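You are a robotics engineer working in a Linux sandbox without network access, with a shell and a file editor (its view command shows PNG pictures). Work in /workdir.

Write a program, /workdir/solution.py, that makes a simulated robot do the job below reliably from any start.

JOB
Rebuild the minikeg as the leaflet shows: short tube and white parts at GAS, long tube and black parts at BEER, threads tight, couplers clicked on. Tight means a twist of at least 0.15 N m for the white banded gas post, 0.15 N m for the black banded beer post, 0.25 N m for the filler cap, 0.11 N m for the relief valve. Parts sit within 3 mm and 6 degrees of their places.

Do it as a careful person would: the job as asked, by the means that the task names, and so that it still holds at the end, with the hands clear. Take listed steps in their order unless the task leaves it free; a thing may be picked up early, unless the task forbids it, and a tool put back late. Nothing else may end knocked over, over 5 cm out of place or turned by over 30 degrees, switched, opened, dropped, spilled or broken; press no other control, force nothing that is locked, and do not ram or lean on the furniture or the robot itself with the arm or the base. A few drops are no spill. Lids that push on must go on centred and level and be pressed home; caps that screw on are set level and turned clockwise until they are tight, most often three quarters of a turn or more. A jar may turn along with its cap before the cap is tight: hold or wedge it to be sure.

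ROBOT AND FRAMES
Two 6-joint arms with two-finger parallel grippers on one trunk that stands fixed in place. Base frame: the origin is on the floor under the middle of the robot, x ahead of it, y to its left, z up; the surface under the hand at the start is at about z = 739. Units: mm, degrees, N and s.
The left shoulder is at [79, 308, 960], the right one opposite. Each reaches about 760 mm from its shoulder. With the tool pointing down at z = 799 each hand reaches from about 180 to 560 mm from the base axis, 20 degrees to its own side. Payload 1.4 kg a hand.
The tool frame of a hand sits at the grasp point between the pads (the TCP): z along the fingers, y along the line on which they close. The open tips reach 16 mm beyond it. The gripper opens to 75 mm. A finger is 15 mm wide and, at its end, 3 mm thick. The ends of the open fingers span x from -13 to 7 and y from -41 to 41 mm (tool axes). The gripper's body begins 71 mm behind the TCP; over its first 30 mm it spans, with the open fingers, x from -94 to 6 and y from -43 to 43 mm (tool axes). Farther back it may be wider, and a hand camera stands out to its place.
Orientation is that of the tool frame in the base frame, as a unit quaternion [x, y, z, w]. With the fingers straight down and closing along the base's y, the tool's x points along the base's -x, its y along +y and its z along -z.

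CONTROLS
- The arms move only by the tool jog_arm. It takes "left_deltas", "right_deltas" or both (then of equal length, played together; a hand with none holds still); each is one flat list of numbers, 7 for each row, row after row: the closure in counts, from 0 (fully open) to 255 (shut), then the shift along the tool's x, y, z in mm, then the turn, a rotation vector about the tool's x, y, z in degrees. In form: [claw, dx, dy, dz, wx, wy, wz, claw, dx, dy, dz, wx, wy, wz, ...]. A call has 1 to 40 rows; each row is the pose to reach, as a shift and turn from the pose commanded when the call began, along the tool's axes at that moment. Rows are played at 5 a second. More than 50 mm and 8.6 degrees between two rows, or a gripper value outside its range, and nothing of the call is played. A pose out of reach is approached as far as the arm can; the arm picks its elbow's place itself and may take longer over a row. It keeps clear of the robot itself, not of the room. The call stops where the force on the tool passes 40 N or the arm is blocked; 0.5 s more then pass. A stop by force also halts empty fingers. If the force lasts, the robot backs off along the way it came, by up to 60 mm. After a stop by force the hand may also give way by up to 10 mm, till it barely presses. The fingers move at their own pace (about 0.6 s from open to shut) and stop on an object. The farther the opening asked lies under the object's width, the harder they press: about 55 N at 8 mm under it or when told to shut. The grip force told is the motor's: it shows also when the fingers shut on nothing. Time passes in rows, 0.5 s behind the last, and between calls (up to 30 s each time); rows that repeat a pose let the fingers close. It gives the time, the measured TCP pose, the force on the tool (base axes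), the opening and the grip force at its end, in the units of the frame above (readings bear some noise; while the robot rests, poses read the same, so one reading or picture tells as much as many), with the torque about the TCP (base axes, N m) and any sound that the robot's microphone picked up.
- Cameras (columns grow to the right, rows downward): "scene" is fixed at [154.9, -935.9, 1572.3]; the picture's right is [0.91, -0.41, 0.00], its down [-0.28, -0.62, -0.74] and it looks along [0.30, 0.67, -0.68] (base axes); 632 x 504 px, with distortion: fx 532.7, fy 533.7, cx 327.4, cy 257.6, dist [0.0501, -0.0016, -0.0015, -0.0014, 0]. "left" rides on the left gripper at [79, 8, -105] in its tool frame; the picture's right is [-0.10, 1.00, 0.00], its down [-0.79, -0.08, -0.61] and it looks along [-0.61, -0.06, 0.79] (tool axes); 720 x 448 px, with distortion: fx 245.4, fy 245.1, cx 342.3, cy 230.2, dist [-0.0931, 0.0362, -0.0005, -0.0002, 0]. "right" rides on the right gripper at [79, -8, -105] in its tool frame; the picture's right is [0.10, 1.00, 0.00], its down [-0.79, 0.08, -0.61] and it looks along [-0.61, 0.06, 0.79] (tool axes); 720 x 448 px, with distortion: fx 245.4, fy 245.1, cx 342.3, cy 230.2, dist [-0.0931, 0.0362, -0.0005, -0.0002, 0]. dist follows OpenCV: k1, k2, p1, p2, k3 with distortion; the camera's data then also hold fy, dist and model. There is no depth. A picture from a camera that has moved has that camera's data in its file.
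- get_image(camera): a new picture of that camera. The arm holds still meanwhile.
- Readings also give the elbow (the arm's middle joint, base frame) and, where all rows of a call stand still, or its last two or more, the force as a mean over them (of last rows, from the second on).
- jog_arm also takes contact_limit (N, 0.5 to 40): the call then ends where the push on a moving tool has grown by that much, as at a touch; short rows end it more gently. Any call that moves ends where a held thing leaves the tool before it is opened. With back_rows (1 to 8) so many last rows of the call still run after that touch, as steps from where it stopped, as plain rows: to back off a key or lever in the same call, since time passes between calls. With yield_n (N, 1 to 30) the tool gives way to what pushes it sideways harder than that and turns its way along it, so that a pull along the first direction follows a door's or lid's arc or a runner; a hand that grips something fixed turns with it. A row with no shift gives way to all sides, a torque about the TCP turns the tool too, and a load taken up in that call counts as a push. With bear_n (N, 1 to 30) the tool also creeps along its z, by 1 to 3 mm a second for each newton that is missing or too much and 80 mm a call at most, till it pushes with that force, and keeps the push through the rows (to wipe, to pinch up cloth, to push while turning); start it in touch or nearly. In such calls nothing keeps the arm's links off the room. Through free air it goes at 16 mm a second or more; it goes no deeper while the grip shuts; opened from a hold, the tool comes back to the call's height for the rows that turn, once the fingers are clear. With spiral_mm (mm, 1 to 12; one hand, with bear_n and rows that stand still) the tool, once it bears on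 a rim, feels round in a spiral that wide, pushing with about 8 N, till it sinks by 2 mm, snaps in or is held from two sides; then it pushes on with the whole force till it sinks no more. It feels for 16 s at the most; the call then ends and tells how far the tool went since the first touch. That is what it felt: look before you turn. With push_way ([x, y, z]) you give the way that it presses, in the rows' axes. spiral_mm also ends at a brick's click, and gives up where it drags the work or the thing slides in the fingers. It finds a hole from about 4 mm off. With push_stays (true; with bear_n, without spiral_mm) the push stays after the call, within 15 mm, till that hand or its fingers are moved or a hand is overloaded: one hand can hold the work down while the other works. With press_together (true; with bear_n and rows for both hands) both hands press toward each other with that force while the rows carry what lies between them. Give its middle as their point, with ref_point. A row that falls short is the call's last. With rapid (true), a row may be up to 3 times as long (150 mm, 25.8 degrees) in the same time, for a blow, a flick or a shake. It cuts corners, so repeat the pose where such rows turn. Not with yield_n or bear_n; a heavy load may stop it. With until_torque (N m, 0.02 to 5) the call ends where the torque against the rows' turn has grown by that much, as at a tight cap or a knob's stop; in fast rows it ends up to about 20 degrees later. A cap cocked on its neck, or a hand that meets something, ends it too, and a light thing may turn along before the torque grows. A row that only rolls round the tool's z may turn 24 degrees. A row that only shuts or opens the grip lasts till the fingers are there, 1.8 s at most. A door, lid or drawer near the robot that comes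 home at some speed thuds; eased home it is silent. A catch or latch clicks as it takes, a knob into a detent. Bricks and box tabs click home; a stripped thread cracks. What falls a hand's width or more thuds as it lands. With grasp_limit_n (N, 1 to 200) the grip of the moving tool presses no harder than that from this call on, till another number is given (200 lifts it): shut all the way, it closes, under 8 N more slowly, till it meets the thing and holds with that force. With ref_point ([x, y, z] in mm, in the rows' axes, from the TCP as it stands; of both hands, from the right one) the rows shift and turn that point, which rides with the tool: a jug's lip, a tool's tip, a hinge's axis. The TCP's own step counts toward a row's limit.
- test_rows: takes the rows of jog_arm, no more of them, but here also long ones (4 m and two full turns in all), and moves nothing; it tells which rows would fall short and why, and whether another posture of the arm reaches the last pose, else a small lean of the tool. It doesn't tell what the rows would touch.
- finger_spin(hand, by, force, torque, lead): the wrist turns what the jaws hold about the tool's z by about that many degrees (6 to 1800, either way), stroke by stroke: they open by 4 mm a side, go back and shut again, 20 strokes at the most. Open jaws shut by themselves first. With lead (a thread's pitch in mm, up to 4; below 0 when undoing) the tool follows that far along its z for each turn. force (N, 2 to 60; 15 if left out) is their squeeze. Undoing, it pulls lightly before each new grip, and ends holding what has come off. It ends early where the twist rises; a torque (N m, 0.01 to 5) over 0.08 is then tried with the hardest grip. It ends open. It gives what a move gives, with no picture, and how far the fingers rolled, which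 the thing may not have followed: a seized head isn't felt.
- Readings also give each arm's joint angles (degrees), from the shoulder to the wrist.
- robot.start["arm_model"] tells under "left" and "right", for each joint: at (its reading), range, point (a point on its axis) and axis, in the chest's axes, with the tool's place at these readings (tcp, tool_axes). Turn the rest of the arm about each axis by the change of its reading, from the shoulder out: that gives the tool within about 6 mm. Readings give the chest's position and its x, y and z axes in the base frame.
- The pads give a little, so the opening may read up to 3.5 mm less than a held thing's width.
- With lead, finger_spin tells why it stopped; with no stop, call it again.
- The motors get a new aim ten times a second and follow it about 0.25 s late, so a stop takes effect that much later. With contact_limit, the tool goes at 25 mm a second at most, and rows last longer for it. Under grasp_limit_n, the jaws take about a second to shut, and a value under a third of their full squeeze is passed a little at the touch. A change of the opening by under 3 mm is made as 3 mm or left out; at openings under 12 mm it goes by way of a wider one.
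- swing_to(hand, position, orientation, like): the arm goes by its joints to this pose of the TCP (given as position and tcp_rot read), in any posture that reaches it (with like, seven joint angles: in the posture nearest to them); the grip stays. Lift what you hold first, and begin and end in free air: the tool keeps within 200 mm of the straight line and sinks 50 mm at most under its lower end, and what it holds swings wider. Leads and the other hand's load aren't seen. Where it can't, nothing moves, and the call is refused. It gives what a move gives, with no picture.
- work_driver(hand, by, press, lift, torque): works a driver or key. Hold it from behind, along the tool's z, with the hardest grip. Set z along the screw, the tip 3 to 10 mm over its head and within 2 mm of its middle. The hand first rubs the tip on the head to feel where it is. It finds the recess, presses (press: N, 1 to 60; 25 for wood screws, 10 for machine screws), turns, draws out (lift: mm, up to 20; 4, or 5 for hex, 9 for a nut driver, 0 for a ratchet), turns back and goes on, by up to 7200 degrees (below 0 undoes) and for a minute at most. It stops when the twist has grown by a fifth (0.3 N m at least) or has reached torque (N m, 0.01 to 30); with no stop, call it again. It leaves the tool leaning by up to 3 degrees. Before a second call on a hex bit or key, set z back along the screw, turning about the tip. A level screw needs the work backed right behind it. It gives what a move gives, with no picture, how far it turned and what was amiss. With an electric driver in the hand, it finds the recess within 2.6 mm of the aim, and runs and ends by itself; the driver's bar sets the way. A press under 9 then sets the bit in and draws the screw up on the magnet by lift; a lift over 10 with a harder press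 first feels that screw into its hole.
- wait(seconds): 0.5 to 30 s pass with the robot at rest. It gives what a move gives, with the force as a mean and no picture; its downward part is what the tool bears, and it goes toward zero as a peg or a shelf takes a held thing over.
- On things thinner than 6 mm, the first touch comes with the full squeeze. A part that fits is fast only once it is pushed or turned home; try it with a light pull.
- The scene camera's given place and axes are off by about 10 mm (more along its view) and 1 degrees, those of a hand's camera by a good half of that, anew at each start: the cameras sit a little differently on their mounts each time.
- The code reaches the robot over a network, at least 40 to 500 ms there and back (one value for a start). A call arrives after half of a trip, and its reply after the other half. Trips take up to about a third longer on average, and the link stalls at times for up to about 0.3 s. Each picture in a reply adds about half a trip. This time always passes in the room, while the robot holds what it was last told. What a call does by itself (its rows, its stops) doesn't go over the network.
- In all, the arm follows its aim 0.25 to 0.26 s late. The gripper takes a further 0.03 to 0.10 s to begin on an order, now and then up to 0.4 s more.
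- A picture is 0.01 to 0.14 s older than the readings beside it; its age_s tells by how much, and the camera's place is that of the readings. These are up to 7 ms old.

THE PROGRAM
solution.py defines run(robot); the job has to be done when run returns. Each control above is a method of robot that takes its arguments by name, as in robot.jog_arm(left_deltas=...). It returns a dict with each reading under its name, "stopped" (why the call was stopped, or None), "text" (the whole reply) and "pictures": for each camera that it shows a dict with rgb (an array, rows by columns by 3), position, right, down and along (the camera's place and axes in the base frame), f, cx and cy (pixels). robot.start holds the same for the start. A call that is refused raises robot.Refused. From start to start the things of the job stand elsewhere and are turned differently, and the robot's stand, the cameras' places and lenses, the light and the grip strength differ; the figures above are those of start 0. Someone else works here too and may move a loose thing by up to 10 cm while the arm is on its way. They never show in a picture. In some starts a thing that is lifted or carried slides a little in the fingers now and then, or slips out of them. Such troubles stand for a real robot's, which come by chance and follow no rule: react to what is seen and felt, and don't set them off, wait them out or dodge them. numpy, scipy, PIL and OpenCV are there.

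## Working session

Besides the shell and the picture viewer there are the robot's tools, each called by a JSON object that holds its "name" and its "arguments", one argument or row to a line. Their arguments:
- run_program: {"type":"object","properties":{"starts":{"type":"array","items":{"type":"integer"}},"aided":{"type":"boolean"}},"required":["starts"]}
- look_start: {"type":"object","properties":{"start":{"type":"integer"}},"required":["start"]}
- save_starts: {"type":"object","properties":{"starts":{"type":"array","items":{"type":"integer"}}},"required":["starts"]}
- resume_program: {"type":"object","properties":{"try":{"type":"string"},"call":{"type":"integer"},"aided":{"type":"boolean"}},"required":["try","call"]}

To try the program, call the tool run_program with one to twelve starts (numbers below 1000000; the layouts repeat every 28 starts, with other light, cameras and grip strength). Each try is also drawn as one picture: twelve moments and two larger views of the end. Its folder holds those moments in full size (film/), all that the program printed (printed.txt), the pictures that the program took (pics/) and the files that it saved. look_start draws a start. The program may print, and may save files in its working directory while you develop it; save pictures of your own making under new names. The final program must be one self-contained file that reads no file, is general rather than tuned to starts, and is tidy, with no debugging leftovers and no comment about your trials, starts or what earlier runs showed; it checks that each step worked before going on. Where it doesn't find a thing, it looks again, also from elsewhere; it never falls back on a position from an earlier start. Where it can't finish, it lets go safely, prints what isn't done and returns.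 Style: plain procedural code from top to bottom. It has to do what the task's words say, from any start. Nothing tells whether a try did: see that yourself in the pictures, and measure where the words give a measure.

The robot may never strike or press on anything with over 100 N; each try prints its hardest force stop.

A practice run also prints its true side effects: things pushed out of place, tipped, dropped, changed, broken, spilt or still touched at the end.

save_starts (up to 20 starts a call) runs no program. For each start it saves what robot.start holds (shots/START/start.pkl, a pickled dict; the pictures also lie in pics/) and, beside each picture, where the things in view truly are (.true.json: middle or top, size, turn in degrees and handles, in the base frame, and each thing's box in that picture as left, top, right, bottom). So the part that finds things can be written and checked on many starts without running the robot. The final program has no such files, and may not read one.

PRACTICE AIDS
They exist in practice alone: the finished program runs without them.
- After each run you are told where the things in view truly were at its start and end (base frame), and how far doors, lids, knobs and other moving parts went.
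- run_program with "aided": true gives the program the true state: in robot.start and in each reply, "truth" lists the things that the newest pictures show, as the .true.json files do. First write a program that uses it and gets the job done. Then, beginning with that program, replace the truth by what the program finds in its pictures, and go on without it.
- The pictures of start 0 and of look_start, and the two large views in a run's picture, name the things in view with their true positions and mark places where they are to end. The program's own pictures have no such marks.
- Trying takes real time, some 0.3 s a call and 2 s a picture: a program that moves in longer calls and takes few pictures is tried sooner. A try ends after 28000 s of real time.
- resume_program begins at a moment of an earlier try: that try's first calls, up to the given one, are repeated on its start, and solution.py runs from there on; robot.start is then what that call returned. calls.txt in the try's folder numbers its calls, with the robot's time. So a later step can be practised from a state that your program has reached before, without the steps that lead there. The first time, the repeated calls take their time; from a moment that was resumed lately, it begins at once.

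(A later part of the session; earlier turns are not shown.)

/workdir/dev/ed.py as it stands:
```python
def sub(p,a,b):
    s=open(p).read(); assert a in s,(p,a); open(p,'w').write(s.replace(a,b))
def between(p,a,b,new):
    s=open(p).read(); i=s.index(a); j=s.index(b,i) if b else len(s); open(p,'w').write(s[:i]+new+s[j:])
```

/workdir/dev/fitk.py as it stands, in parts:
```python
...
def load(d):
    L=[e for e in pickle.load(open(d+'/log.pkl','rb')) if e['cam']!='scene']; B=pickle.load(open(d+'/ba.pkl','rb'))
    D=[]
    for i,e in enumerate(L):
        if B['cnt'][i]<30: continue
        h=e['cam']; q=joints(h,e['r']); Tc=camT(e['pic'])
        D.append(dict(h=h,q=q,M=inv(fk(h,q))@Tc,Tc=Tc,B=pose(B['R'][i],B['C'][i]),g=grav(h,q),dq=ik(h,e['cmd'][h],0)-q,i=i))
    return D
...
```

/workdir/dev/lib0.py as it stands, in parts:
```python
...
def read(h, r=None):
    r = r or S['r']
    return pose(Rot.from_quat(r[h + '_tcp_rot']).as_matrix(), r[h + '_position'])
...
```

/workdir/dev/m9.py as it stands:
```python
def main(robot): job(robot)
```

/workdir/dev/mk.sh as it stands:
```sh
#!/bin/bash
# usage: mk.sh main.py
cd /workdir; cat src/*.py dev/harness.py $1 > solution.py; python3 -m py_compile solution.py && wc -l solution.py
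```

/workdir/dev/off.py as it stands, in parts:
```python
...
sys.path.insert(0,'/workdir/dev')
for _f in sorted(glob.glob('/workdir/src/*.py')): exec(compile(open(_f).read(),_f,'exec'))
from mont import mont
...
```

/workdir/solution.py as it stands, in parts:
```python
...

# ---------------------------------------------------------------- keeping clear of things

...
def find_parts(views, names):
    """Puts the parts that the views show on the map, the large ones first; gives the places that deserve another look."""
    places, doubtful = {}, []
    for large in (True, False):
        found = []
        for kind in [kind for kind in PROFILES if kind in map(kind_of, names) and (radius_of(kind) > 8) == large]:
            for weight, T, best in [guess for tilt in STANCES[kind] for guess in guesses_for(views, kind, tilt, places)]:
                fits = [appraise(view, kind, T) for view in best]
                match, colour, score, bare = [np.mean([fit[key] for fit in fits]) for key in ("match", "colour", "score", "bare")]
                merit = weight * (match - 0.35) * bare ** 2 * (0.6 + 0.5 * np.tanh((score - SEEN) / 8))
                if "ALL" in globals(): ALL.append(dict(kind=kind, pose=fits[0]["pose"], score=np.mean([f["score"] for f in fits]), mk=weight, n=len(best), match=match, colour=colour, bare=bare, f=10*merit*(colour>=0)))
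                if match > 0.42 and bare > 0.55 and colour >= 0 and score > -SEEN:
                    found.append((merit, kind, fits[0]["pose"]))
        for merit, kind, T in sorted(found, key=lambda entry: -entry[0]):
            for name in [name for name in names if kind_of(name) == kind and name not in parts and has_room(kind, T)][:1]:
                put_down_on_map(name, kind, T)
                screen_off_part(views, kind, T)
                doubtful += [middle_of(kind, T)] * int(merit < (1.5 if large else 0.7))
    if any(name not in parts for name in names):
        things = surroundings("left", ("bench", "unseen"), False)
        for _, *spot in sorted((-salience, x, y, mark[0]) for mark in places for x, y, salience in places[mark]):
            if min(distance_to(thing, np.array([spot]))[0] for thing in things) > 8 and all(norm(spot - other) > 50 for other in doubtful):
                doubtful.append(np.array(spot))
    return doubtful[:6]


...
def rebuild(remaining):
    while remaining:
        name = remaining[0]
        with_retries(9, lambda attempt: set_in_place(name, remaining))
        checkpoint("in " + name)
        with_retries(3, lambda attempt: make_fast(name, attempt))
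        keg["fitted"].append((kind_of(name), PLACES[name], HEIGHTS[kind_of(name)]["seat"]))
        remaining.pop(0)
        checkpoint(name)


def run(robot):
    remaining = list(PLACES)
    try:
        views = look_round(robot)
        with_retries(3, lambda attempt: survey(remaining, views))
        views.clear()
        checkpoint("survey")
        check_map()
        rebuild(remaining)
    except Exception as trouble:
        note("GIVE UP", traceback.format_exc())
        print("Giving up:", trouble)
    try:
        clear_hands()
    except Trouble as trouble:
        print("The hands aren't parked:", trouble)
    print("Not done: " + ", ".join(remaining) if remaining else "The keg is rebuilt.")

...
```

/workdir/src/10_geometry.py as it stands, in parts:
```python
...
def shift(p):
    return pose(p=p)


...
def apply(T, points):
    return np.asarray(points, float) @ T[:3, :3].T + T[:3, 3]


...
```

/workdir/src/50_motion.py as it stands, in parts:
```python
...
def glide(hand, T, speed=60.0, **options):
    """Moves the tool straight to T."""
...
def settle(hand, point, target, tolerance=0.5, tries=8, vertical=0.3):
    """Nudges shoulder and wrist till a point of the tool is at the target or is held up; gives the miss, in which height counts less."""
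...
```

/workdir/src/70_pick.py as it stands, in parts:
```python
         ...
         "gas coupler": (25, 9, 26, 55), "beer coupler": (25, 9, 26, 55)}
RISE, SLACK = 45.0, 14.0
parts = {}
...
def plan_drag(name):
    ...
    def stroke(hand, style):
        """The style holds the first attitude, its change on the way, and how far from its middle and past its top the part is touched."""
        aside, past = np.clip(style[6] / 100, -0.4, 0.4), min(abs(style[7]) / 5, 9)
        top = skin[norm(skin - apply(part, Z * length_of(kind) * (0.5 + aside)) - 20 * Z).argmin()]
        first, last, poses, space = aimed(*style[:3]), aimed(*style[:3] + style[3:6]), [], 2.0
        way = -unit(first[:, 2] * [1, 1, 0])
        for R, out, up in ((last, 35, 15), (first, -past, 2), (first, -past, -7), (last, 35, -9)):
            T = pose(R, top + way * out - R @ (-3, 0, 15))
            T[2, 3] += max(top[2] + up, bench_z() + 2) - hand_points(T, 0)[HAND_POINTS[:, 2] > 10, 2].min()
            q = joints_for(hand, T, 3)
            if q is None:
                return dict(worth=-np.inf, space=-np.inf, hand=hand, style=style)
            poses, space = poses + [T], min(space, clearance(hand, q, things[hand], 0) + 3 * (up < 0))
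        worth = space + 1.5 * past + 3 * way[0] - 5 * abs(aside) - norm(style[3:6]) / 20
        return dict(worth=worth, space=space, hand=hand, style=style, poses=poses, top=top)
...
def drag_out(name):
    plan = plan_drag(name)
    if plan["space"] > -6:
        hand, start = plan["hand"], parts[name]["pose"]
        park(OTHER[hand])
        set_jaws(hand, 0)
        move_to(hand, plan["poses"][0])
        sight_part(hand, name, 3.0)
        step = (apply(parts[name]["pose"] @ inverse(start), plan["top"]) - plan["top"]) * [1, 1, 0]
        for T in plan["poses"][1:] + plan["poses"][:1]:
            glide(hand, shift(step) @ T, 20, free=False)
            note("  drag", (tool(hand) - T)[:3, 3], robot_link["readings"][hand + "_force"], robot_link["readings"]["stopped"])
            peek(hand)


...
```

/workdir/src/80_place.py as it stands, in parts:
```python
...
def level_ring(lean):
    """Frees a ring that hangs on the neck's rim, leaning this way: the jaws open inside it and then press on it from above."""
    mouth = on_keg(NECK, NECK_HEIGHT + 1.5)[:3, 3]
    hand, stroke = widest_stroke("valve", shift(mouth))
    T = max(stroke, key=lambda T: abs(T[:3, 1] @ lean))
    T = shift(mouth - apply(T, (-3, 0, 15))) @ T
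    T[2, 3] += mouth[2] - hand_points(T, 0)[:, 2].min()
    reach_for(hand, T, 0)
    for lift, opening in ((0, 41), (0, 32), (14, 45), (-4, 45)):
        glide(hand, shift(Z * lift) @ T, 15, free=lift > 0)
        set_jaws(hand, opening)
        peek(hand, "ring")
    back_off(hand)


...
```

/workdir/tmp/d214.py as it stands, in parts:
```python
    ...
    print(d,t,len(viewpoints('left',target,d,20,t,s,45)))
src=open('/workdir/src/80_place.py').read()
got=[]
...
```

```bash
cd /workdir; cat > tmp/e.py <<'EOF'
exec(open('/workdir/dev/ed.py').read())
sub('src/70_pick.py','''        for T in plan["poses"][1:] + plan["poses"][:1]:
            glide(hand, shift(step) @ T, 20, free=False)
''','''        away, over, down, out = shift(step) @ plan["poses"]
        glide(hand, over, 20)
        settle(hand, FINGERTIPS, apply(over, FINGERTIPS), 1.5, 3, 0.7)
        for T in (down, out, away):
            glide(hand, T, 20, free=False)
''')
sub('src/70_pick.py','R @ (-3, 0, 15))','R @ FINGERTIPS)')
sub('src/80_place.py','apply(T, (-3, 0, 15))','apply(T, FINGERTIPS)')
sub('src/70_pick.py','RISE, SLACK = 45.0, 14.0','RISE, SLACK, FINGERTIPS = 45.0, 14.0, np.array([-3, 0, 15.0])')
EOF
python3 tmp/e.py; cp -r src tmp/src_bak9; dev/mk.sh dev/m9.py; nproc; free -g | head -2; du -sh runs
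```

```text
2552 solution.py
2
               total        used        free      shared  buff/cache   available
Mem:               3           0           3           0           0           3
9.8G	runs
```

{"name": "run_program", "arguments": {
  "starts": [230,231,232,233,235,236,237,238],
  "aided": true
}}

```text
start 230: the program ran to its end; ended at 1664 s after 813 calls; force stops 0; side effects: none; picture: runs/065_start230/film.png
truly, at the start (base frame, mm): minikeg middle [344.0, -79.0, 822.0], turned 111.0 degrees; short gas tube middle [570.0, 8.0, 772.0], turned 16.0 degrees; poppet valve middle [486.0, -11.0, 760.0], turned -137.0 degrees; long beer tube middle [478.0, 216.0, 817.0], turned -89.0 degrees; poppet valve middle [270.0, 286.0, 760.0], turned 18.0 degrees; sealing ring middle [247.0, -296.0, 750.0], turned 80.0 degrees; white banded gas post middle [626.0, 195.0, 759.0], turned 25.0 degrees; gas coupler middle [541.0, -96.0, 760.0], turned 36.0 degrees; black banded beer post middle [401.0, 335.0, 759.0], turned -53.0 degrees; beer coupler middle [414.0, -350.0, 760.0], turned -12.0 degrees; filler cap middle [416.0, -424.0, 760.0], turned -83.0 degrees; relief valve middle [200.0, 252.0, 756.0], turned -6.0 degrees; parts block middle [368.0, 180.0, 755.0], turned -91.0 degrees; tube rack middle [479.0, 184.0, 764.0], turned -89.0 degrees
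truly, at the end (base frame, mm): minikeg middle [344.0, -78.0, 822.0], turned 111.0 degrees; sealing ring middle [310.0, -92.0, 880.0], turned 6.0 degrees; white banded gas post middle [387.0, -114.0, 897.0], turned -22.0 degrees; gas coupler middle [387.0, -114.0, 931.0], turned -71.0 degrees; black banded beer post middle [353.0, -24.0, 897.0], turned 55.0 degrees; beer coupler middle [353.0, -24.0, 931.0], turned 168.0 degrees; filler cap middle [310.0, -91.0, 898.0], turned 26.0 degrees; relief valve middle [310.0, -91.0, 919.0], turned 12.0 degrees; tube rack middle [479.0, 184.0, 764.0], turned -89.0 degrees
Setback: the gas post isn't where it was
The keg is rebuilt.
cpu 424 real 2413 calls 813 MB 381

start 231: the program ran to its end; ended at 1442 s after 683 calls; force stops 0; side effects: none; picture: runs/065_start231/film.png
truly, at the start (base frame, mm): minikeg middle [315.0, -117.0, 825.0], turned 99.0 degrees; short gas tube middle [558.0, 132.0, 775.0], turned -54.0 degrees; poppet valve middle [180.0, -55.0, 763.0], turned 39.0 degrees; long beer tube middle [478.0, 225.0, 820.0], turned -88.0 degrees; poppet valve middle [235.0, 33.0, 763.0], turned -165.0 degrees; sealing ring middle [247.0, -273.0, 753.0], turned -3.0 degrees; white banded gas post middle [256.0, 189.0, 762.0], turned 112.0 degrees; gas coupler middle [466.0, -261.0, 763.0], turned 141.0 degrees; black banded beer post middle [528.0, -57.0, 762.0], turned -79.0 degrees; beer coupler middle [329.0, -464.0, 763.0], turned 178.0 degrees; filler cap middle [331.0, -359.0, 763.0], turned -99.0 degrees; relief valve middle [463.0, -56.0, 760.0], turned 25.0 degrees; parts block middle [370.0, 129.0, 758.0], turned -90.0 degrees; tube rack middle [479.0, 193.0, 767.0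], turned -88.0 degrees; leaflet middle [675.0, -296.0, 882.0], turned -88.0 degrees
truly, at the end (base frame, mm): minikeg middle [314.0, -116.0, 825.0], turned 97.0 degrees; sealing ring middle [278.0, -120.0, 883.0], turned 76.0 degrees; white banded gas post middle [347.0, -160.0, 900.0], turned 60.0 degrees; gas coupler middle [347.0, -160.0, 934.0], turned -97.0 degrees; black banded beer post middle [336.0, -65.0, 900.0], turned 110.0 degrees; beer coupler middle [336.0, -65.0, 934.0], turned 175.0 degrees; filler cap middle [278.0, -120.0, 901.0], turned -83.0 degrees; relief valve middle [278.0, -120.0, 922.0], turned -165.0 degrees
The keg is rebuilt.
cpu 312 real 2173 calls 683 MB 384

start 232: the program ran to its end; ended at 1567 s after 846 calls; force stops 0; side effects: none; picture: runs/065_start232/film.png
truly, at the start (base frame, mm): minikeg middle [388.0, -68.0, 819.0], turned -90.0 degrees; short gas tube middle [504.0, 126.0, 769.0], turned -141.0 degrees; poppet valve middle [411.0, 168.0, 757.0], turned -67.0 degrees; long beer tube middle [468.0, 285.0, 814.0], turned -85.0 degrees; poppet valve middle [463.0, 63.0, 757.0], turned 142.0 degrees; sealing ring middle [222.0, -229.0, 747.0], turned 130.0 degrees; white banded gas post middle [200.0, 62.0, 756.0], turned -29.0 degrees; gas coupler middle [478.0, -232.0, 757.0], turned -24.0 degrees; black banded beer post middle [320.0, 346.0, 756.0], turned 81.0 degrees; beer coupler middle [331.0, -453.0, 757.0], turned -55.0 degrees; filler cap middle [327.0, -301.0, 757.0], turned -42.0 degrees; relief valve middle [518.0, 62.0, 753.0], turned 154.0 degrees; parts block middle [365.0, 223.0, 752.0], turned -95.0 degrees; tube rack middle [471.0, 253.0, 761.0], turned -85.0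 degrees; leaflet middle [622.0, -394.0, 876.0], turned -96.0 degrees
truly, at the end (base frame, mm): minikeg middle [389.0, -69.0, 819.0], turned -92.0 degrees; sealing ring middle [425.0, -70.0, 877.0], turned -2.0 degrees; white banded gas post middle [363.0, -20.0, 894.0], turned -140.0 degrees; gas coupler middle [363.0, -20.0, 928.0], turned 76.0 degrees; black banded beer post middle [360.0, -116.0, 894.0], turned 174.0 degrees; beer coupler middle [360.0, -116.0, 928.0], turned -99.0 degrees; filler cap middle [425.0, -70.0, 895.0], turned -52.0 degrees; relief valve middle [425.0, -70.0, 916.0], turned -24.0 degrees; parts block middle [365.0, 223.0, 752.0], turned -95.0 degrees; tube rack middle [471.0, 253.0, 761.0], turned -85.0 degrees
Setback: the part doesn't lie as it seemed to
The keg is rebuilt.
cpu 338 real 2409 calls 846 MB 391

start 233: the program ran to its end; ended at 1364 s after 692 calls; force stops 0; side effects: none; picture: runs/065_start233/film.png
truly, at the start (base frame, mm): minikeg middle [388.0, -60.0, 815.0], turned 84.0 degrees; short gas tube middle [687.0, 81.0, 765.0], turned -46.0 degrees; poppet valve middle [462.0, 276.0, 752.0], turned -155.0 degrees; long beer tube middle [539.0, 216.0, 810.0], turned -103.0 degrees; poppet valve middle [621.0, 119.0, 752.0], turned 127.0 degrees; sealing ring middle [320.0, -245.0, 743.0], turned 64.0 degrees; white banded gas post middle [287.0, 87.0, 751.0], turned -31.0 degrees; gas coupler middle [584.0, -111.0, 752.0], turned 148.0 degrees; black banded beer post middle [282.0, 251.0, 751.0], turned -20.0 degrees; beer coupler middle [534.0, -298.0, 752.0], turned 160.0 degrees; filler cap middle [578.0, -203.0, 753.0], turned 59.0 degrees; relief valve middle [598.0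, 66.0, 749.0], turned 46.0 degrees; parts block middle [434.0, 184.0, 748.0], turned -88.0 degrees; tube rack middle [531.0, 185.0, 757.0], turned -103.0 degrees
truly, at the end (base frame, mm): minikeg middle [387.0, -59.0, 815.0], turned 83.0 degrees; sealing ring middle [351.0, -55.0, 873.0], turned 20.0 degrees; white banded gas post middle [408.0, -110.0, 890.0], turned 68.0 degrees; gas coupler middle [408.0, -110.0, 923.0], turned -82.0 degrees; black banded beer post middle [420.0, -15.0, 890.0], turned 133.0 degrees; beer coupler middle [420.0, -15.0, 923.0], turned 155.0 degrees; filler cap middle [351.0, -54.0, 891.0], turned 81.0 degrees; relief valve middle [351.0, -54.0, 912.0], turned 82.0 degrees; parts block middle [434.0, 184.0, 748.0], turned -88.0 degrees
The keg is rebuilt.
cpu 333 real 2139 calls 692 MB 382

start 235: the program ran to its end; ended at 1302 s after 702 calls; force stops 0; side effects: none; picture: runs/065_start235/film.png
truly, at the start (base frame, mm): minikeg middle [412.0, -186.0, 815.0], turned -22.0 degrees; short gas tube middle [685.0, -44.0, 765.0], turned -4.0 degrees; poppet valve middle [622.0, -134.0, 753.0], turned 40.0 degrees; long beer tube middle [731.0, 71.0, 810.0], turned -79.0 degrees; poppet valve middle [677.0, -74.0, 753.0], turned -8.0 degrees; sealing ring middle [516.0, -587.0, 743.0], turned 122.0 degrees; white banded gas post middle [479.0, -28.0, 752.0], turned 78.0 degrees; gas coupler middle [555.0, -255.0, 753.0], turned 100.0 degrees; black banded beer post middle [390.0, 118.0, 752.0], turned -149.0 degrees; beer coupler middle [444.0, -439.0, 753.0], turned 111.0 degrees; filler cap middle [530.0, -460.0, 753.0], turned 138.0 degrees; relief valve middle [568.0, 121.0, 749.0],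 turned -38.0 degrees; parts block middle [517.0, 87.0, 748.0], turned -97.0 degrees
truly, at the end (base frame, mm): minikeg middle [412.0, -185.0, 815.0], turned -22.0 degrees; sealing ring middle [425.0, -153.0, 873.0], turned -173.0 degrees; white banded gas post middle [357.0, -193.0, 890.0], turned -179.0 degrees; gas coupler middle [357.0, -193.0, 924.0], turned -81.0 degrees; black banded beer post middle [446.0, -230.0, 890.0], turned 87.0 degrees; beer coupler middle [446.0, -230.0, 924.0], turned -105.0 degrees; filler cap middle [426.0, -152.0, 891.0], turned 176.0 degrees; relief valve middle [426.0, -152.0, 912.0], turned -158.0 degrees
The keg is rebuilt.
cpu 228 real 1954 calls 702 MB 353

start 236: the program ran to its end; ended at 1575 s after 766 calls; force stops 0; side effects: none; picture: runs/065_start236/film.png
truly, at the start (base frame, mm): minikeg middle [397.0, -38.0, 808.0], turned 170.0 degrees; short gas tube middle [438.0, 77.0, 758.0], turned 150.0 degrees; poppet valve middle [592.0, 61.0, 745.0], turned -133.0 degrees; long beer tube middle [716.0, 241.0, 803.0], turned -114.0 degrees; poppet valve middle [380.0, 99.0, 745.0], turned -112.0 degrees; sealing ring middle [346.0, -360.0, 736.0], turned 51.0 degrees; white banded gas post middle [591.0, -32.0, 744.0], turned -20.0 degrees; gas coupler middle [496.0, -262.0, 745.0], turned -40.0 degrees; black banded beer post middle [398.0, 241.0, 744.0], turned -58.0 degrees; beer coupler middle [457.0, -392.0, 745.0], turned 70.0 degrees; filler cap middle [366.0, -248.0, 746.0], turned -149.0 degrees; relief valve middle [458.0, 366.0, 742.0], turned 54.0 degrees; parts block middle [487.0, 221.0, 741.0], turned -96.0 degrees
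truly, at the end (base frame, mm): minikeg middle [397.0, -37.0, 808.0], turned 170.0 degrees; sealing ring middle [390.0, -73.0, 866.0], turned -175.0 degrees; white banded gas post middle [449.0, -18.0, 883.0], turned -104.0 degrees; gas coupler middle [449.0, -18.0, 916.0], turned -69.0 degrees; black banded beer post middle [354.0, -1.0, 883.0], turned 145.0 degrees; beer coupler middle [354.0, -1.0, 916.0], turned 161.0 degrees; filler cap middle [390.0, -72.0, 884.0], turned -45.0 degrees; relief valve middle [390.0, -72.0, 905.0], turned 104.0 degrees; parts block middle [487.0, 221.0, 741.0], turned -96.0 degrees
Setback: the part doesn't lie as it seemed to
The keg is rebuilt.
cpu 370 real 2358 calls 766 MB 397

start 237: the program ran to its end; ended at 1496 s after 796 calls; force stops 0; side effects: none; picture: runs/065_start237/film.png
truly, at the start (base frame, mm): minikeg middle [477.0, -109.0, 807.0], turned -85.0 degrees; short gas tube middle [736.0, 50.0, 757.0], turned -79.0 degrees; poppet valve middle [314.0, 46.0, 745.0], turned -120.0 degrees; long beer tube middle [583.0, 99.0, 802.0], turned -92.0 degrees; poppet valve middle [515.0, 85.0, 745.0], turned -7.0 degrees; sealing ring middle [563.0, -247.0, 735.0], turned 179.0 degrees; white banded gas post middle [390.0, 180.0, 744.0], turned 172.0 degrees; gas coupler middle [650.0, -388.0, 745.0], turned -15.0 degrees; black banded beer post middle [303.0, -77.0, 744.0], turned -64.0 degrees; beer coupler middle [496.0, -491.0, 745.0], turned -176.0 degrees; filler cap middle [670.0, -520.0, 745.0], turned 81.0 degrees; relief valve middle [395.0, 27.0, 742.0], turned 143.0 degrees; parts block middle [479.0, 119.0, 740.0], turned -82.0 degrees
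truly, at the end (base frame, mm): minikeg middle [477.0, -108.0, 807.0], turned -86.0 degrees; sealing ring middle [513.0, -106.0, 865.0], turned 178.0 degrees; white banded gas post middle [446.0, -62.0, 882.0], turned -71.0 degrees; gas coupler middle [446.0, -62.0, 916.0], turned 142.0 degrees; black banded beer post middle [452.0, -158.0, 882.0], turned -121.0 degrees; beer coupler middle [452.0, -158.0, 916.0], turned -94.0 degrees; filler cap middle [513.0, -106.0, 883.0], turned 126.0 degrees; relief valve middle [513.0, -106.0, 905.0], turned 176.0 degrees
The keg is rebuilt.
cpu 327 real 2275 calls 796 MB 396

start 238: the program ran to its end; ended at 1271 s after 687 calls; force stops 0; side effects: none; picture: runs/065_start238/film.png
truly, at the start (base frame, mm): minikeg middle [409.0, 25.0, 813.0], turned -93.0 degrees; short gas tube middle [629.0, -11.0, 763.0], turned 65.0 degrees; poppet valve middle [609.0, 64.0, 750.0], turned -148.0 degrees; long beer tube middle [529.0, 232.0, 808.0], turned -69.0 degrees; poppet valve middle [252.0, 310.0, 750.0], turned -95.0 degrees; sealing ring middle [459.0, -145.0, 741.0], turned 153.0 degrees; white banded gas post middle [225.0, 81.0, 750.0], turned -115.0 degrees; gas coupler middle [559.0, -162.0, 751.0], turned 180.0 degrees; black banded beer post middle [327.0, 199.0, 750.0], turned 131.0 degrees; beer coupler middle [499.0, -272.0, 751.0], turned 143.0 degrees; filler cap middle [298.0, -241.0, 751.0], turned -59.0 degrees; relief valve middle [558.0, 2.0, 747.0], turned 23.0 degrees; parts block middle [416.0, 214.0, 746.0], turned -94.0 degrees; tube rack middle [541.0, 203.0, 755.0], turned -69.0 degrees
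truly, at the end (base frame, mm): minikeg middle [410.0, 26.0, 813.0], turned -94.0 degrees; sealing ring middle [446.0, 23.0, 871.0], turned 169.0 degrees; white banded gas post middle [386.0, 76.0, 888.0], turned 180.0 degrees; gas coupler middle [386.0, 76.0, 922.0], turned 164.0 degrees; black banded beer post middle [379.0, -20.0, 888.0], turned -161.0 degrees; beer coupler middle [379.0, -20.0, 922.0], turned -70.0 degrees; filler cap middle [446.0, 24.0, 889.0], turned -33.0 degrees; relief valve middle [446.0, 24.0, 910.0], turned 49.0 degrees; parts block middle [416.0, 214.0, 746.0], turned -94.0 degrees
The keg is rebuilt.
cpu 312 real 1971 calls 687 MB 390
```

```bash
cd /workdir; cat > dev/final.py <<'EOF'
import ast, glob, re, sys
src=''.join(open(f).read() for f in sorted(glob.glob('/workdir/src/*.py')))
DEV={'note','peek','where','versus','checkpoint','check_map'}
tree=ast.parse(src); drop=set()
for n in ast.walk(tree):
    if isinstance(n,ast.Expr) and isinstance(n.value,ast.Call) and getattr(n.value.func,'id',None) in DEV: drop|=set(range(n.lineno,n.end_lineno+1))
lines=[l for i,l in enumerate(src.split('\n'),1) if i not in drop and '"ALL" in globals()' not in l]
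out='\n'.join(lines)
out=re.sub(r'\n+(# -{20})',r'\n\n\n\1',out)
open(sys.argv[1] if len(sys.argv)>1 else '/workdir/solution.py','w').write(out)
tree=ast.parse(out)
loads={n.id for n in ast.walk(tree) if isinstance(n,ast.Name) and isinstance(n.ctx,ast.Load)}
import builtins
top=set()
for n in tree.body:
    if isinstance(n,(ast.FunctionDef,ast.ClassDef)): top.add(n.name)
    elif isinstance(n,(ast.Import,ast.ImportFrom)): top|={a.asname or a.name for a in n.names}
    else: top|={m.id for t in getattr(n,'targets',[]) for m in ast.walk(t) if isinstance(m,ast.Name)}
print('unused top:',top-loads-{'run'})
for f in [n for n in tree.body if isinstance(n,ast.FunctionDef)]:
    st={n.id for n in ast.walk(f) if isinstance(n,ast.Name) and isinstance(n.ctx,ast.Store)}|{a.arg for a in ast.walk(f) if isinstance(a,ast.arg)}|{n.name for n in ast.walk(f) if isinstance(n,(ast.ExceptHandler,ast.FunctionDef)) and n.name and n is not f}
    ld={n.id for n in ast.walk(f) if isinstance(n,ast.Name) and isinstance(n.ctx,ast.Load)}
    if st-ld-{'_'}: print('unused in',f.name,st-ld-{'_'})
    if ld-st-top-set(dir(builtins)): print('UNDEFINED in',f.name,ld-st-top-set(dir(builtins)))
print(len(out.split('\n')),'lines; longest',max(map(len,lines)))
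EOF
python3 dev/final.py; head -30 solution.py; grep -n "traceback\|open(\|pickle" solution.py
```

```text
unused top: set()
unused in note_fingers {'eye'}
unused in views_from {'trouble'}
unused in edge_ways {'shown'}
unused in fit_box {'match'}
unused in find_furniture {'shown'}
unused in run {'attempt'}
2417 lines; longest 166
import functools
import itertools

import cv2
import numpy as np
from scipy.spatial import ConvexHull
from scipy.spatial.transform import Rotation

HANDS = ("left", "right")
OTHER = {"left": "right", "right": "left"}
MIRROR = {"left": -1, "right": 1}
X, Y, Z = np.eye(3)
RANDOM = np.random.default_rng(0)


# ---------------------------------------------------------------- geometry

def unit(v):
    v = np.asarray(v, float)
    return v / (np.linalg.norm(v, axis=-1, keepdims=True) + 1e-12)


def norm(v):
    return np.linalg.norm(v, axis=-1)


def cos_sin(degrees):
    return np.cos(np.radians(degrees)), np.sin(np.radians(degrees))
```

```bash
cd /workdir; cat src/60_survey.py; cat src/68_close.py
```

```text
# ---------------------------------------------------------------- looking round

first_views = {}


def viewpoints(hand, target, distances, count, tilts=(-25, 45), space=30, aside=25, more_things=()):
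    """Free postures from which the hand's camera shows the target clear of its own fingers."""
    things, found = surroundings(hand) + list(more_things), []
    for _ in range(100 * count):
        R = aimed(heading(target - ARM_BASE[hand]) + RANDOM.uniform(-110, 110), RANDOM.uniform(*tilts), RANDOM.uniform(-25, 25))
        sight = R @ ry(-RANDOM.uniform(10, 22)) @ rx(RANDOM.uniform(-aside, aside))[:, 2]
        q = joints_for(hand, pose(R, target - RANDOM.uniform(*distances) * sight - R @ mount(hand)[:3, 3]), 10)
        if q is not None and clearance(hand, q, things, 75) > space:
            found.append(q)
            if len(found) == count:
                break
    return found


def imagined(hand, q):
    """The view that the hand would have in that posture."""
    view = dict(first_views[hand], q={hand: q, OTHER[hand]: arms[OTHER[hand]]["q"]}, gap={side: gap(side) for side in HANDS})
    return dict(place_view(view, 3.0), cylinders=keg_cylinders(keg["pose"]))


def views_from(hand, postures):
    """Views from those of the postures that the arm gets to, the nearest first."""
    views, postures = [], list(postures)
    while postures:
        try:
            travel(hand, postures.pop(np.abs(np.array(postures) - arms[hand]["q"]).max(1).argmin()))
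            views.append(look(hand))
        except Trouble as trouble:
            note("  no view", trouble)
            continue
    return views


def find_keg(views):
    """Finds the keg in these views, or else by looking from other places."""
    lid = bench_z() + LID_HEIGHT
    for attempt in range(12):
        for view in views:
            fit = search_keg(view, lid)
            if keg_seen(fit):
                return pose(rz(heading(fit["pose"][:3, 0])), np.r_[fit["pose"][:2, 3], lid])
        hand = HANDS[attempt % 2]
        park(OTHER[hand])
        target = np.array([RANDOM.uniform(250, 500), RANDOM.uniform(-200, 100), lid])
        views = views_from(hand, viewpoints(hand, target, (280, 380), 1)) + [look("scene")]
    raise Trouble("the keg isn't to be seen")


def sight_keg(view):
    """Adds what a view shows of the keg to the calibration, though the camera may look many degrees aside; tells whether it could."""
    swings = sorted(corners(range(-12, 13, 4), range(-12, 13, 4), [0]), key=norm)
    guesses = [view["camera"] @ from_step(np.r_[0, 0, 0, swing]) @ inverse(view["camera"]) @ keg["pose"] for swing in swings]
    for guess in guesses[:1] + [search_keg(view, keg["pose"][2, 3])["pose"]] + guesses[1:]:
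        fit = fit_keg(view, guess, [15, 15, 15, 4, 4, 4], (20, 8, 3, 2))
        if keg_seen(fit):
            note_keg(view, fit_keg(view, fit["pose"], [15, 15, 15, 4, 4, 4], (8, 3, 2)))
            calibrate()
            return True
    return False


def calibrate_hand(hand):
    """Looks at the keg in postures that differ as much as they can."""
    park(OTHER[hand])
    views, visited, good = [], [arms[hand]["q"]], 0
    for _ in range(14):
        obstacles["leeway"] = (keg["pose"], np.array([KEG_RADIUS, NECK_HEIGHT]) + 25 / (1 + good) ** 2)
        choices = viewpoints(hand, keg["pose"][:3, 3], (190, 300), 40)
        visited.append(max(choices, key=lambda q: norm((q - visited) * [2, 1, 1, 1, 1.5, 0.5]).min() - 0.1 * np.abs(q - visited[-1]).max()))
        for view in views_from(hand, visited[-1:]):
            views.append(view)
            if len(views) < 5:
                note_fingers(view)
            good += sight_keg(view)
        if good == 7:
            return views
    raise Trouble("the %s camera doesn't make out the keg" % hand)


def relocate_keg():
    """Finds the keg anew with the free hands if there are signs that it has moved."""
    guess, steps = keg["pose"], []
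    for hand in [hand for hand in HANDS if keg["doubted"] and not arms[hand]["held"]] * 4:
        park(OTHER[hand])
        set_jaws(hand, 75)
        obstacles["unseen"] = (shift((500, 0, bench_z() + 45)), (900, 1500, 100))
        views = views_from(hand, viewpoints(hand, guess[:3, 3], (250, 330), 2, (-25, 20)))
        del obstacles["unseen"]
        for view in views:
            fit = max(fit_keg(view, guess, [15, 15, 4, 1, 1, 8], (20, 8, 3, 2)), search_keg(view, guess[2, 3]), key=lambda fit: fit["match"])
            if keg_seen(fit):
                guess = fit["pose"]
                steps.append(to_step(inverse(keg["pose"]) @ guess))
        if len(steps) >= 4:
            note("RELOCATE", np.median(steps, axis=0))
            keg.update(pose=keg["pose"] @ from_step(np.median(steps, axis=0) * [1, 1, 0, 0, 0, 1]), doubted=False)
            return


def sight_worth(view, points, uv):
    """How near, from how high up and how far inside its frame the view has each point, from 0 to 1."""
    way = view["camera"][:3, 3] - points
    distance, inside = norm(way), np.minimum(uv, view["rgb"].shape[1::-1] - uv).min(-1)
    return np.clip((520 - distance) / 200, 0, 1) * np.clip(way[..., 2] / distance * 4 - 1.6, 0, 1) * np.clip(inside / 40, 0, 1)


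def coverage(view, points):
    return sight_worth(view, points, pixels(view, points)) * visible(view, points)


def sweep(hand, views):
    """Takes as many more views as are needed to see this hand's half of the bench well."""
    points = corners(np.arange(160, 760, 40), -MIRROR[hand] * np.arange(-40, 560, 40) - 60, [bench_z() + 10])
    points = points[norm(points[:, :2] - keg["pose"][:2, 3]) > KEG_RADIUS + 15]
    lacking = 2.0 - sum(coverage(place_view(view), points) for view in views)
    choices = [q for point in points[RANDOM.permutation(len(points))[:120]] for q in viewpoints(hand, point, (280, 420), 1)]
    shown = np.array([coverage(imagined(hand, q), points) for q in choices])
    eyes = np.array([(tool_at(hand, q) @ mount(hand))[:3, 3] for q in choices])
    chosen = []
    while choices and len(chosen) < 8:
        gain = (np.maximum(lacking, 0) ** 2 - np.maximum(lacking - shown, 0) ** 2).sum(1)
        if gain.max() < 6:
            break
        chosen.append(choices[gain.argmax()])
        lacking = lacking - shown[gain.argmax()]
        shown *= np.minimum(norm(eyes - eyes[gain.argmax()]) / 100, 1)[:, None]
    return views_from(hand, chosen)


def look_round(robot):
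    """Calibrates both arms against the keg and gives the views taken on the way."""
    robot_link["robot"] = robot
    take_readings(robot.start)
    obstacles["left wall"] = (shift(Y * (max(500, hand_points(tool("left"), 75)[:, 1].max()) + WALL[1])), WALL)
    for hand in HANDS:
        unfold(hand)
    for name in HANDS + ("scene",):
        first_views[name] = look(name)
    for hand in HANDS:
        note_fingers(first_views[hand])
    keg["pose"] = find_keg([first_views[name] for name in ("scene",) + HANDS])
    views = calibrate_hand("right") + calibrate_hand("left")
    del obstacles["leeway"]
    views = [dict(place_view(view), cylinders=keg_cylinders(keg["pose"])) for view in views]
    obstacles["bench"] = (shift((500, 0, bench_z() - 100)), (900, 1500, 100))
    for hand in HANDS:
        learn_tints(hand, views)
    return views


# ---------------------------------------------------------------- measuring a part from close by

# Weights of lightness, redness and blueness that single out each strongly coloured material.
HUES = {RED: (0, 1, 0.6), BLUE: (0, -0.3, 1), BRASS: (0, -0.8, -0.8)}
# The least score at which a part counts as seen.
SEEN = 5.0
FINE_SKINS = {kind: skin(kind, 0.8 + radius_of(kind) / 8) for kind in PROFILES}


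def edge_odds(view, centre, reach):
    """The view with the log odds that an outline runs through each pixel about the centre, stacked for eight directions."""
    half = int(min(reach * view["lens"]["f"] / apply(inverse(view["camera"]), centre)[2].clip(1), 160))
    first, grid = np.rint(pixels(view, centre)) - half, np.mgrid[:2 * half, :2 * half].T
    image = cv2.GaussianBlur(sample(view["rgb"], first + grid), (0, 0), 0.55)
    grey = image.mean(2, keepdims=True)
    gy, gx = np.gradient(np.dstack([grey, 1.3 * (image - grey)]), axis=(0, 1))
    a, b = (gx * gx - gy * gy).sum(2), 2 * (gx * gy).sum(2)
    power, way = np.hypot(a, b), np.arctan2(b, a) / 2
    across = np.dstack([np.cos(way), np.sin(way)])
    crest = (power > sample(power, grid + across)) & (power >= sample(power, grid - across))
    edges = crest * power / (power + (1.5 + 0.025 * grey[..., 0]) ** 2 + 0.5 * cv2.GaussianBlur(power, (0, 0), 3))
    layers = [np.float32(2.5 * edges * np.cos(way - k * np.pi / 8) ** 16) for k in range(8)]
    layers = [np.log((cv2.GaussianBlur(each, (0, 0), 1) + 0.15) / (cv2.GaussianBlur(each, (0, 0), 5) + 0.19)) for each in layers]
    return dict(view, edges=np.vstack([np.pad(each[1:-1, 1:-1], 1) for each in layers]), first=first)


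def pose_scores(view, kind, T, poses):
    """How well the view's edges and hues suit the part at each of these poses near T."""
    eye, size = apply(inverse(T), view["camera"][:3, 3]), view["edges"].shape[1]

    def placed(points):
        return pixels(view, points @ poses[:, :3, :3].transpose(0, 2, 1) + poses[:, None, :3, 3])
    scores, rows = np.zeros(len(poses)), part_outline(kind)(eye)
    rows = rows[visible(view, apply(T, rows[:, :3]))]
    if len(rows):
        along = pixels(view, apply(T, rows[:, :3] + rows[:, 3:6])) - pixels(view, apply(T, rows[:, :3]))
        way = np.rint(np.arctan2(along[:, 0], -along[:, 1]) * 8 / np.pi) % 8
        odds = sample(view["edges"], np.clip(placed(rows[:, :3]) - view["first"], 0, size - 1) + np.outer(way, [0, size]))
        scores += odds @ np.minimum(norm(along) * (0.4 + radius_of(kind) / 50), 1)
    rows = FINE_SKINS[kind]
    rows = rows[np.isin(rows[:, 7], list(HUES)) & (rows[:, 3:6] @ eye > 0)]
    rows = rows[visible(view, apply(T, rows[:, :3])) & ~self_hidden(kind, rows[:, :3], eye)]
    if len(rows):
        hues = ((shades(sample(view["rgb"], placed(rows[:, :3]))) - tints[view["name"]][0]) * [HUES[each] for each in rows[:, 7]]).sum(2)
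        scores += np.tanh(np.maximum(hues - 0.08, 0) / 0.3) @ (rows[:, 3:6] @ unit(eye) * rows[:, 6]) * 4 / radius_of(kind)
    return scores


def search_part(views, kind, T, spread, pivot=None):
    """The part's likeliest pose about T and its score; spread is the usual miss along the pivot's axes in mm and round them in degrees."""
    pivot = shift(middle_of(kind, T)) if pivot is None else pivot
    views = [edge_odds(view, middle_of(kind, T), length_of(kind) / 2 + radius_of(kind) + 25) for view in views]
    spread = np.asarray(spread, float)
    fine = np.minimum(np.repeat([1, 100 / (length_of(kind) + radius_of(kind))], 3), spread)
    steps, best = np.zeros((1, 6)), T
    for count, width in ((5000, None), (1500, 1.0), (500, 0.7), (400, 0.45), (300, 0.3), (300, 0.2), (200, 0.1)):
        noise = RANDOM.normal(size=(count, 6)) * (fine * width if width else spread * RANDOM.uniform(0.5, 2.5, (count, 1)))
        steps = np.vstack([steps, steps[RANDOM.integers(len(steps), size=count)] + noise])
        moves = np.tile(np.eye(4), (len(steps), 1, 1))
        moves[:, :3, :3], moves[:, :3, 3] = Rotation.from_rotvec(steps[:, 3:], degrees=True).as_matrix(), steps[:, :3]
        poses = pivot @ moves @ inverse(pivot) @ T
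        scores = sum(pose_scores(view, kind, best, poses) for view in views)
        order = np.argsort(2.5 * np.log1p((steps / (spread + 1e-6)) ** 2).sum(1) - scores)
        steps, best = steps[order[:count // 100]], poses[order[0]]
    return best, sum(pose_scores(view, kind, best, best[None]) for view in views).item()


def likeliest(fits):
    return max(fits, key=lambda entry: entry[1], default=(None, 0))
```

```bash
cd /workdir; grep -n -A14 "^def note_fingers" solution.py; grep -n "shown\|match" src/65_find.py | sed -n 1,22p | cut -c1-200; python3 - <<'EOF'
import ast,re
s=open('/workdir/solution.py').read()
end=s.index('# ---------------------------------------------------------------- keeping clear')
for i,l in enumerate(s.split('\n'),1):
    if len(l)>150: print(i,len(l),end='; ')
EOF
cat src/10_geometry.py src/20_hand.py src/30_edges.py src/40_keg.py | grep -E '^\s*(#|""")' | cut -c1-170; sed -n 1,214p src/65_find.py | grep -E '^\s*(#|""")' | cut -c1-170
```

```text
641:def note_fingers(view):
642-    """Measures the camera's place on its mount by the fingers' outline."""
643-    hand = view["name"]
644-    nominal, spread = CAMERA_MOUNT[hand], ERROR_SPREAD[3]
645-    rows = finger_outline(hand, view["gap"][hand])
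646-    rows = np.c_[apply(inverse(nominal), rows[:, :3]), rows[:, 3:6] @ nominal[:3, :3], rows[:, 6]]
647-    alone = dict(view, camera=np.eye(4), hulls=[], cylinders=[])
648-    fits = [fit_outline([alone], lambda eye: rows, np.eye(4), np.diag(spread), (30, 10, 4, 2)) for _ in range(3)]
649-    fit = max(fits, key=lambda fit: fit["match"])
650-    if fit["match"] > 0.5:
651-        information = fit["information"] / np.outer(spread, spread) / 4
652-        sightings.append(dict(hand=hand, q=None, seen=fit["pose"], weight=np.linalg.cholesky(information + 1e-6 * np.eye(6)).T))
653-
654-
655-def calibrate():
103:        shown = sample(view["open"], uv) * in_frame(view, uv)
104:        weight = (shown * sight_worth(view, grid, uv))[..., None]
105:        total, weights = total + weight * np.dstack(measure(sample(image_of(view), uv), shown)), weights + weight
109:def edge_ways(flat, shown):
141:        fits.append((np.mean([fit([view], T, [2, 2, 1, 0.3, 0.3, 0.5], (4, 2))["match"] for view in best] + [0]), T))
142:    match, T = max(fits, key=lambda entry: entry[0])
143:    note("box", half, match)
148:    shown = np.array([coverage(view, points) / norm(view["camera"][:3, 3] - points) for view in views])
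149:    worth = shown.mean(1) * (shown > 0).mean(1) ** 3
159:        flat, shown = top_view(view, np.dstack([(0.5 - view["strange"]) * view["open"], view["open"]]), xs, ys, bench_z())
160:        total, count = total + flat[..., 0] * shown, count + flat[..., 1] * shown
180:    feet = search_pattern(layer(views, bench_z() + 3, lambda view: view["strange"], lambda flat, shown: [flat - 0.5]), points, lambda yaw: weights, range(-45, 46, 2))
197:    def spots(flat, shown):
198:        flat = cv2.morphologyEx(flat * shown, cv2.MORPH_TOPHAT, np.ones((37, 37)))
219:def match_colours(views, kind, T):
286:            score, T = match_colours(best, kind, shift(Z * RACK_FLOOR * racked) @ resting(kind, (x, y), 0, tilt))
301:                match, colour, score, bare = [np.mean([fit[key] for fit in fits]) for key in ("match", "colour", "score", "bare")]
302:                merit = weight * (match - 0.35) * bare ** 2 * (0.6 + 0.5 * np.tanh((score - SEEN) / 8))
303:                if "ALL" in globals(): ALL.append(dict(kind=kind, pose=fits[0]["pose"], score=np.mean([f["score"] for f in fits]), mk=weight, n=len(best), match=match, colour=colour, bare=bare, f=
304:                if match > 0.42 and bare > 0.55 and colour >= 0 and score > -SEEN:
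328:    """Looks over the bench till these parts are on the map, or three rounds haven't shown them."""
225 151; 452 155; 760 155; 823 159; 1170 151; 1343 166; 1385 155; 1441 158; 2244 156; # ---------------------------------------------------------------- geometry
    """The pose for a shift in mm and a rotation vector in degrees."""
    """The least rotation that takes direction a to direction b."""
# ---------------------------------------------------------------- kinematics
# Joint angles are counted as on the right arm; the left arm is its mirror image.
    """The tool's pose, and a point and the axis of each joint."""
    """Joint angles for a tool pose; an arm that is too short is stretched straight."""
# ---------------------------------------------------------------- the hands and where they truly are
# Sections through a finger in tool axes: z, front x, back x, thickness.
# An arm's errors, six numbers each: joint offsets, joint sag per N m, the step of its foot, the step of its camera.
# The readings are trimmed to be about right in the usual posture, but by no more than so many degrees at any joint.
    """The step by which the readings of an arm with these errors are trimmed."""
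    """Where the tool truly is when the motors read q."""
    """What the motors read when the tool truly is at T, or None if that is out of reach."""
# Convex pieces of a hand: the side of the finger that they ride on (0: none), and their corners.
    """The fingers' edges as the hand's own camera sees them."""
    """A picture together with the arms' state when it was taken."""
    """Puts the view's camera and the hands that block it where the calibration says they were."""
    """The motors' angles, sharpened by the tool pose that is read with them."""
# ---------------------------------------------------------------- fitting outlines to pictures
    """Pixels of points; those behind the camera land far outside the picture."""
    """Which points an upright cylinder round the origin hides from the eye."""
    """Which points a convex body, grown by the margin, hides from the eye."""
    """Which points the view shows, given the hands and the round bodies that stand in the way."""
    """Outline rows: point, tangent, contrast (1: darker inside, -1: lighter inside, 0: either)."""
    """For each visible outline point: how the moves shift it across the outline, and the edges met on that line."""
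    """Moves the pose T till its outline lies on edges in the views.
    """
# ---------------------------------------------------------------- the keg, and calibration against it
# The keg's frame lies in the middle of its lid.
# Each fitted part is listed with its kind, its place and the height of its lower end.
    """Upright cylinders that fill the keg and what is fitted to it: pose, radius, lower and upper end."""
    """The keg's pose as this view alone shows it."""
    """The image laid onto a level plane, and where the view shows that plane."""
    """Looks for the lid's black ring, white ring and dark neck anywhere on the bench."""
    """Keeps the keg's pose in the camera as a measurement, loosened by the play in the joints."""
    """Measures the camera's place on its mount by the fingers' outline."""
    """Finds both arms' errors and the keg's place from all sightings so far."""
# ---------------------------------------------------------------- telling things from the bench
# How the materials look against the keg's grey lid: lightness, redness and blueness, the spread of each, and their share of the bench's colour.
# The same for the bench against its own smoothed picture.
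# Half sizes of the things that stay on the bench.
    """Lightness, redness and blueness."""
    """Notes how this hand's camera renders the keg's lid and the bench."""
    """Adds to the view, for each pixel, the chance that it isn't bench and the log odds of each material."""
    """The view with its colours judged, and with the pixels marked at which the bench could show."""
    """Marks the pixels at which these bodies hide the bench."""
    """The mean over the views of what measure makes of their images when they are laid onto a level plane."""
    """The strength of edges, split by their doubled direction."""
    """The likeliest places and turns on the bench for weighted points to lie on the maps."""
    """Fits a box that stands on the bench near one of the guesses."""
    """Finds the bench's front edge and its ends, and puts what borders on the bench on the map."""
    """Puts the room, the leaflet, the parts block and the tube rack on the map."""
# ---------------------------------------------------------------- finding the parts
    """The places at this height where a ring or disc of this size stands out from the bench."""
    """How well the view's colours suit the part at each of these poses, shifted by each offset: log odds times square mm."""
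```

```bash
cd /workdir; sed -n '225p;452p;760p;823p;1170p;1343p;1385p;1441p;2244p' solution.py; sed -n 130,146p src/65_find.py; python3 - <<'EOF'
import pickle,glob,collections
for d in sorted(glob.glob('/workdir/runs/065_*')):
    L=pickle.load(open(d+'/log.pkl','rb'))
    print(d[-3:],dict(collections.Counter(str(c['r'].get('heard'))[:40] for c in L['calls'] if c['r'].get('heard'))), max(max(sum(x*x for x in c['r'][h+'_force'])**.5 for h in ('left','right')) for c in L['calls'] if 'left_force' in c['r']))
EOF
```

```text
                (0, corners((-14, 76), (-11, 11), (-128, -114))), (0, apply(pose(ry(-38), (87.5, 0, -118)), corners((-11, 11), (-19, 19), (-12, 12))))]
    "valve": [(0, 0, BRASS), (0.5, 3.9, BRASS), (8, 3.9, BRASS), (8, 10.4, BRASS), (23, 10.4, BRASS), (23, 8.1, BLUE), (29.5, 8.1, BLUE), (32, 5.5, BLUE)],
        things += [(T @ shift(Z * ((low + high) / 2 + 3 * (high > 0))), (radius, (high - low) / 2)) for T, radius, low, high in keg_cylinders(keg["pose"])]
            vias = first[-1] + shares * (last[0] - first[-1]) + boldness ** 0.5 * lifts + boldness ** 2 * RANDOM.normal(0, [8, 6, 12, 15, 15, 15], lifts.shape)
LOOKS = {STEEL: [(-0.43, 0.15, -0.2, 0.27, 0.06, 0.12, 0.35), (-0.21, 0.06, -0.06, 0.27, 0.05, 0.08, 0.25), (0.13, -0.01, 0.02, 0.3, 0.04, 0.06, 0.1)],
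    feet = search_pattern(layer(views, bench_z() + 3, lambda view: view["strange"], lambda flat, shown: [flat - 0.5]), points, lambda yaw: weights, range(-45, 46, 2))
    poses = [T] if upright(T) else [turned_about(middle_of(kind, T), yaw, shift((middle_of(kind, T) - bulk) * [1, 1, 0]) @ T) for yaw in range(0, 360, 15)]
    mark = (bench_z() + min((10, 24, 52, 75), key=lambda z: abs(z - height)), 22 * (kind == "ring"), min((6, 12, 27), key=lambda r: abs(r - radius_of(kind))))
        return [joints_for(hand, shift(Z * lift) @ turned_about(spot, -first - (last - first) * share, stroke[0]), 0) for share, lift in zip(shares, lifts)]
    """Fits a box that stands on the bench near one of the guesses."""
    def outline(eye):
        return np.vstack([line(a, b, 0, half[1] / 12) for a, b in itertools.combinations(corners(*zip(-half, half)), 2)
                          if (a == b).sum() == 2 and (eye * np.sign(a) > half - 1e-3)[a == b].any()])

    def fit(views, T, spread, reaches):
        return fit_outline(views, outline, T, np.diag(spread) @ np.kron(np.eye(2), T[:3, :3]), reaches)
    fits = []
    for T in guesses:
        best = best_views(views, apply(T, corners(*zip(-half, half))), 5)
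        T = fit(best, T, [5, 5, 1, 0, 0, 3], (12, 5))["pose"]
        fits.append((np.mean([fit([view], T, [2, 2, 1, 0.3, 0.3, 0.5], (4, 2))["match"] for view in best] + [0]), T))
    match, T = max(fits, key=lambda entry: entry[0])
    note("box", half, match)
    return T


230 {'snap': 2} 21.750862051881988
231 {'snap': 2} 19.19843743641654
232 {'snap': 2} 17.902793078176376
233 {'snap': 2} 17.56729916634882
235 {'snap': 2} 19.536120392749424
236 {'snap': 2} 19.633135256499408
237 {'snap': 2} 19.221082175569617
238 {'snap': 2} 17.501999885727344
```

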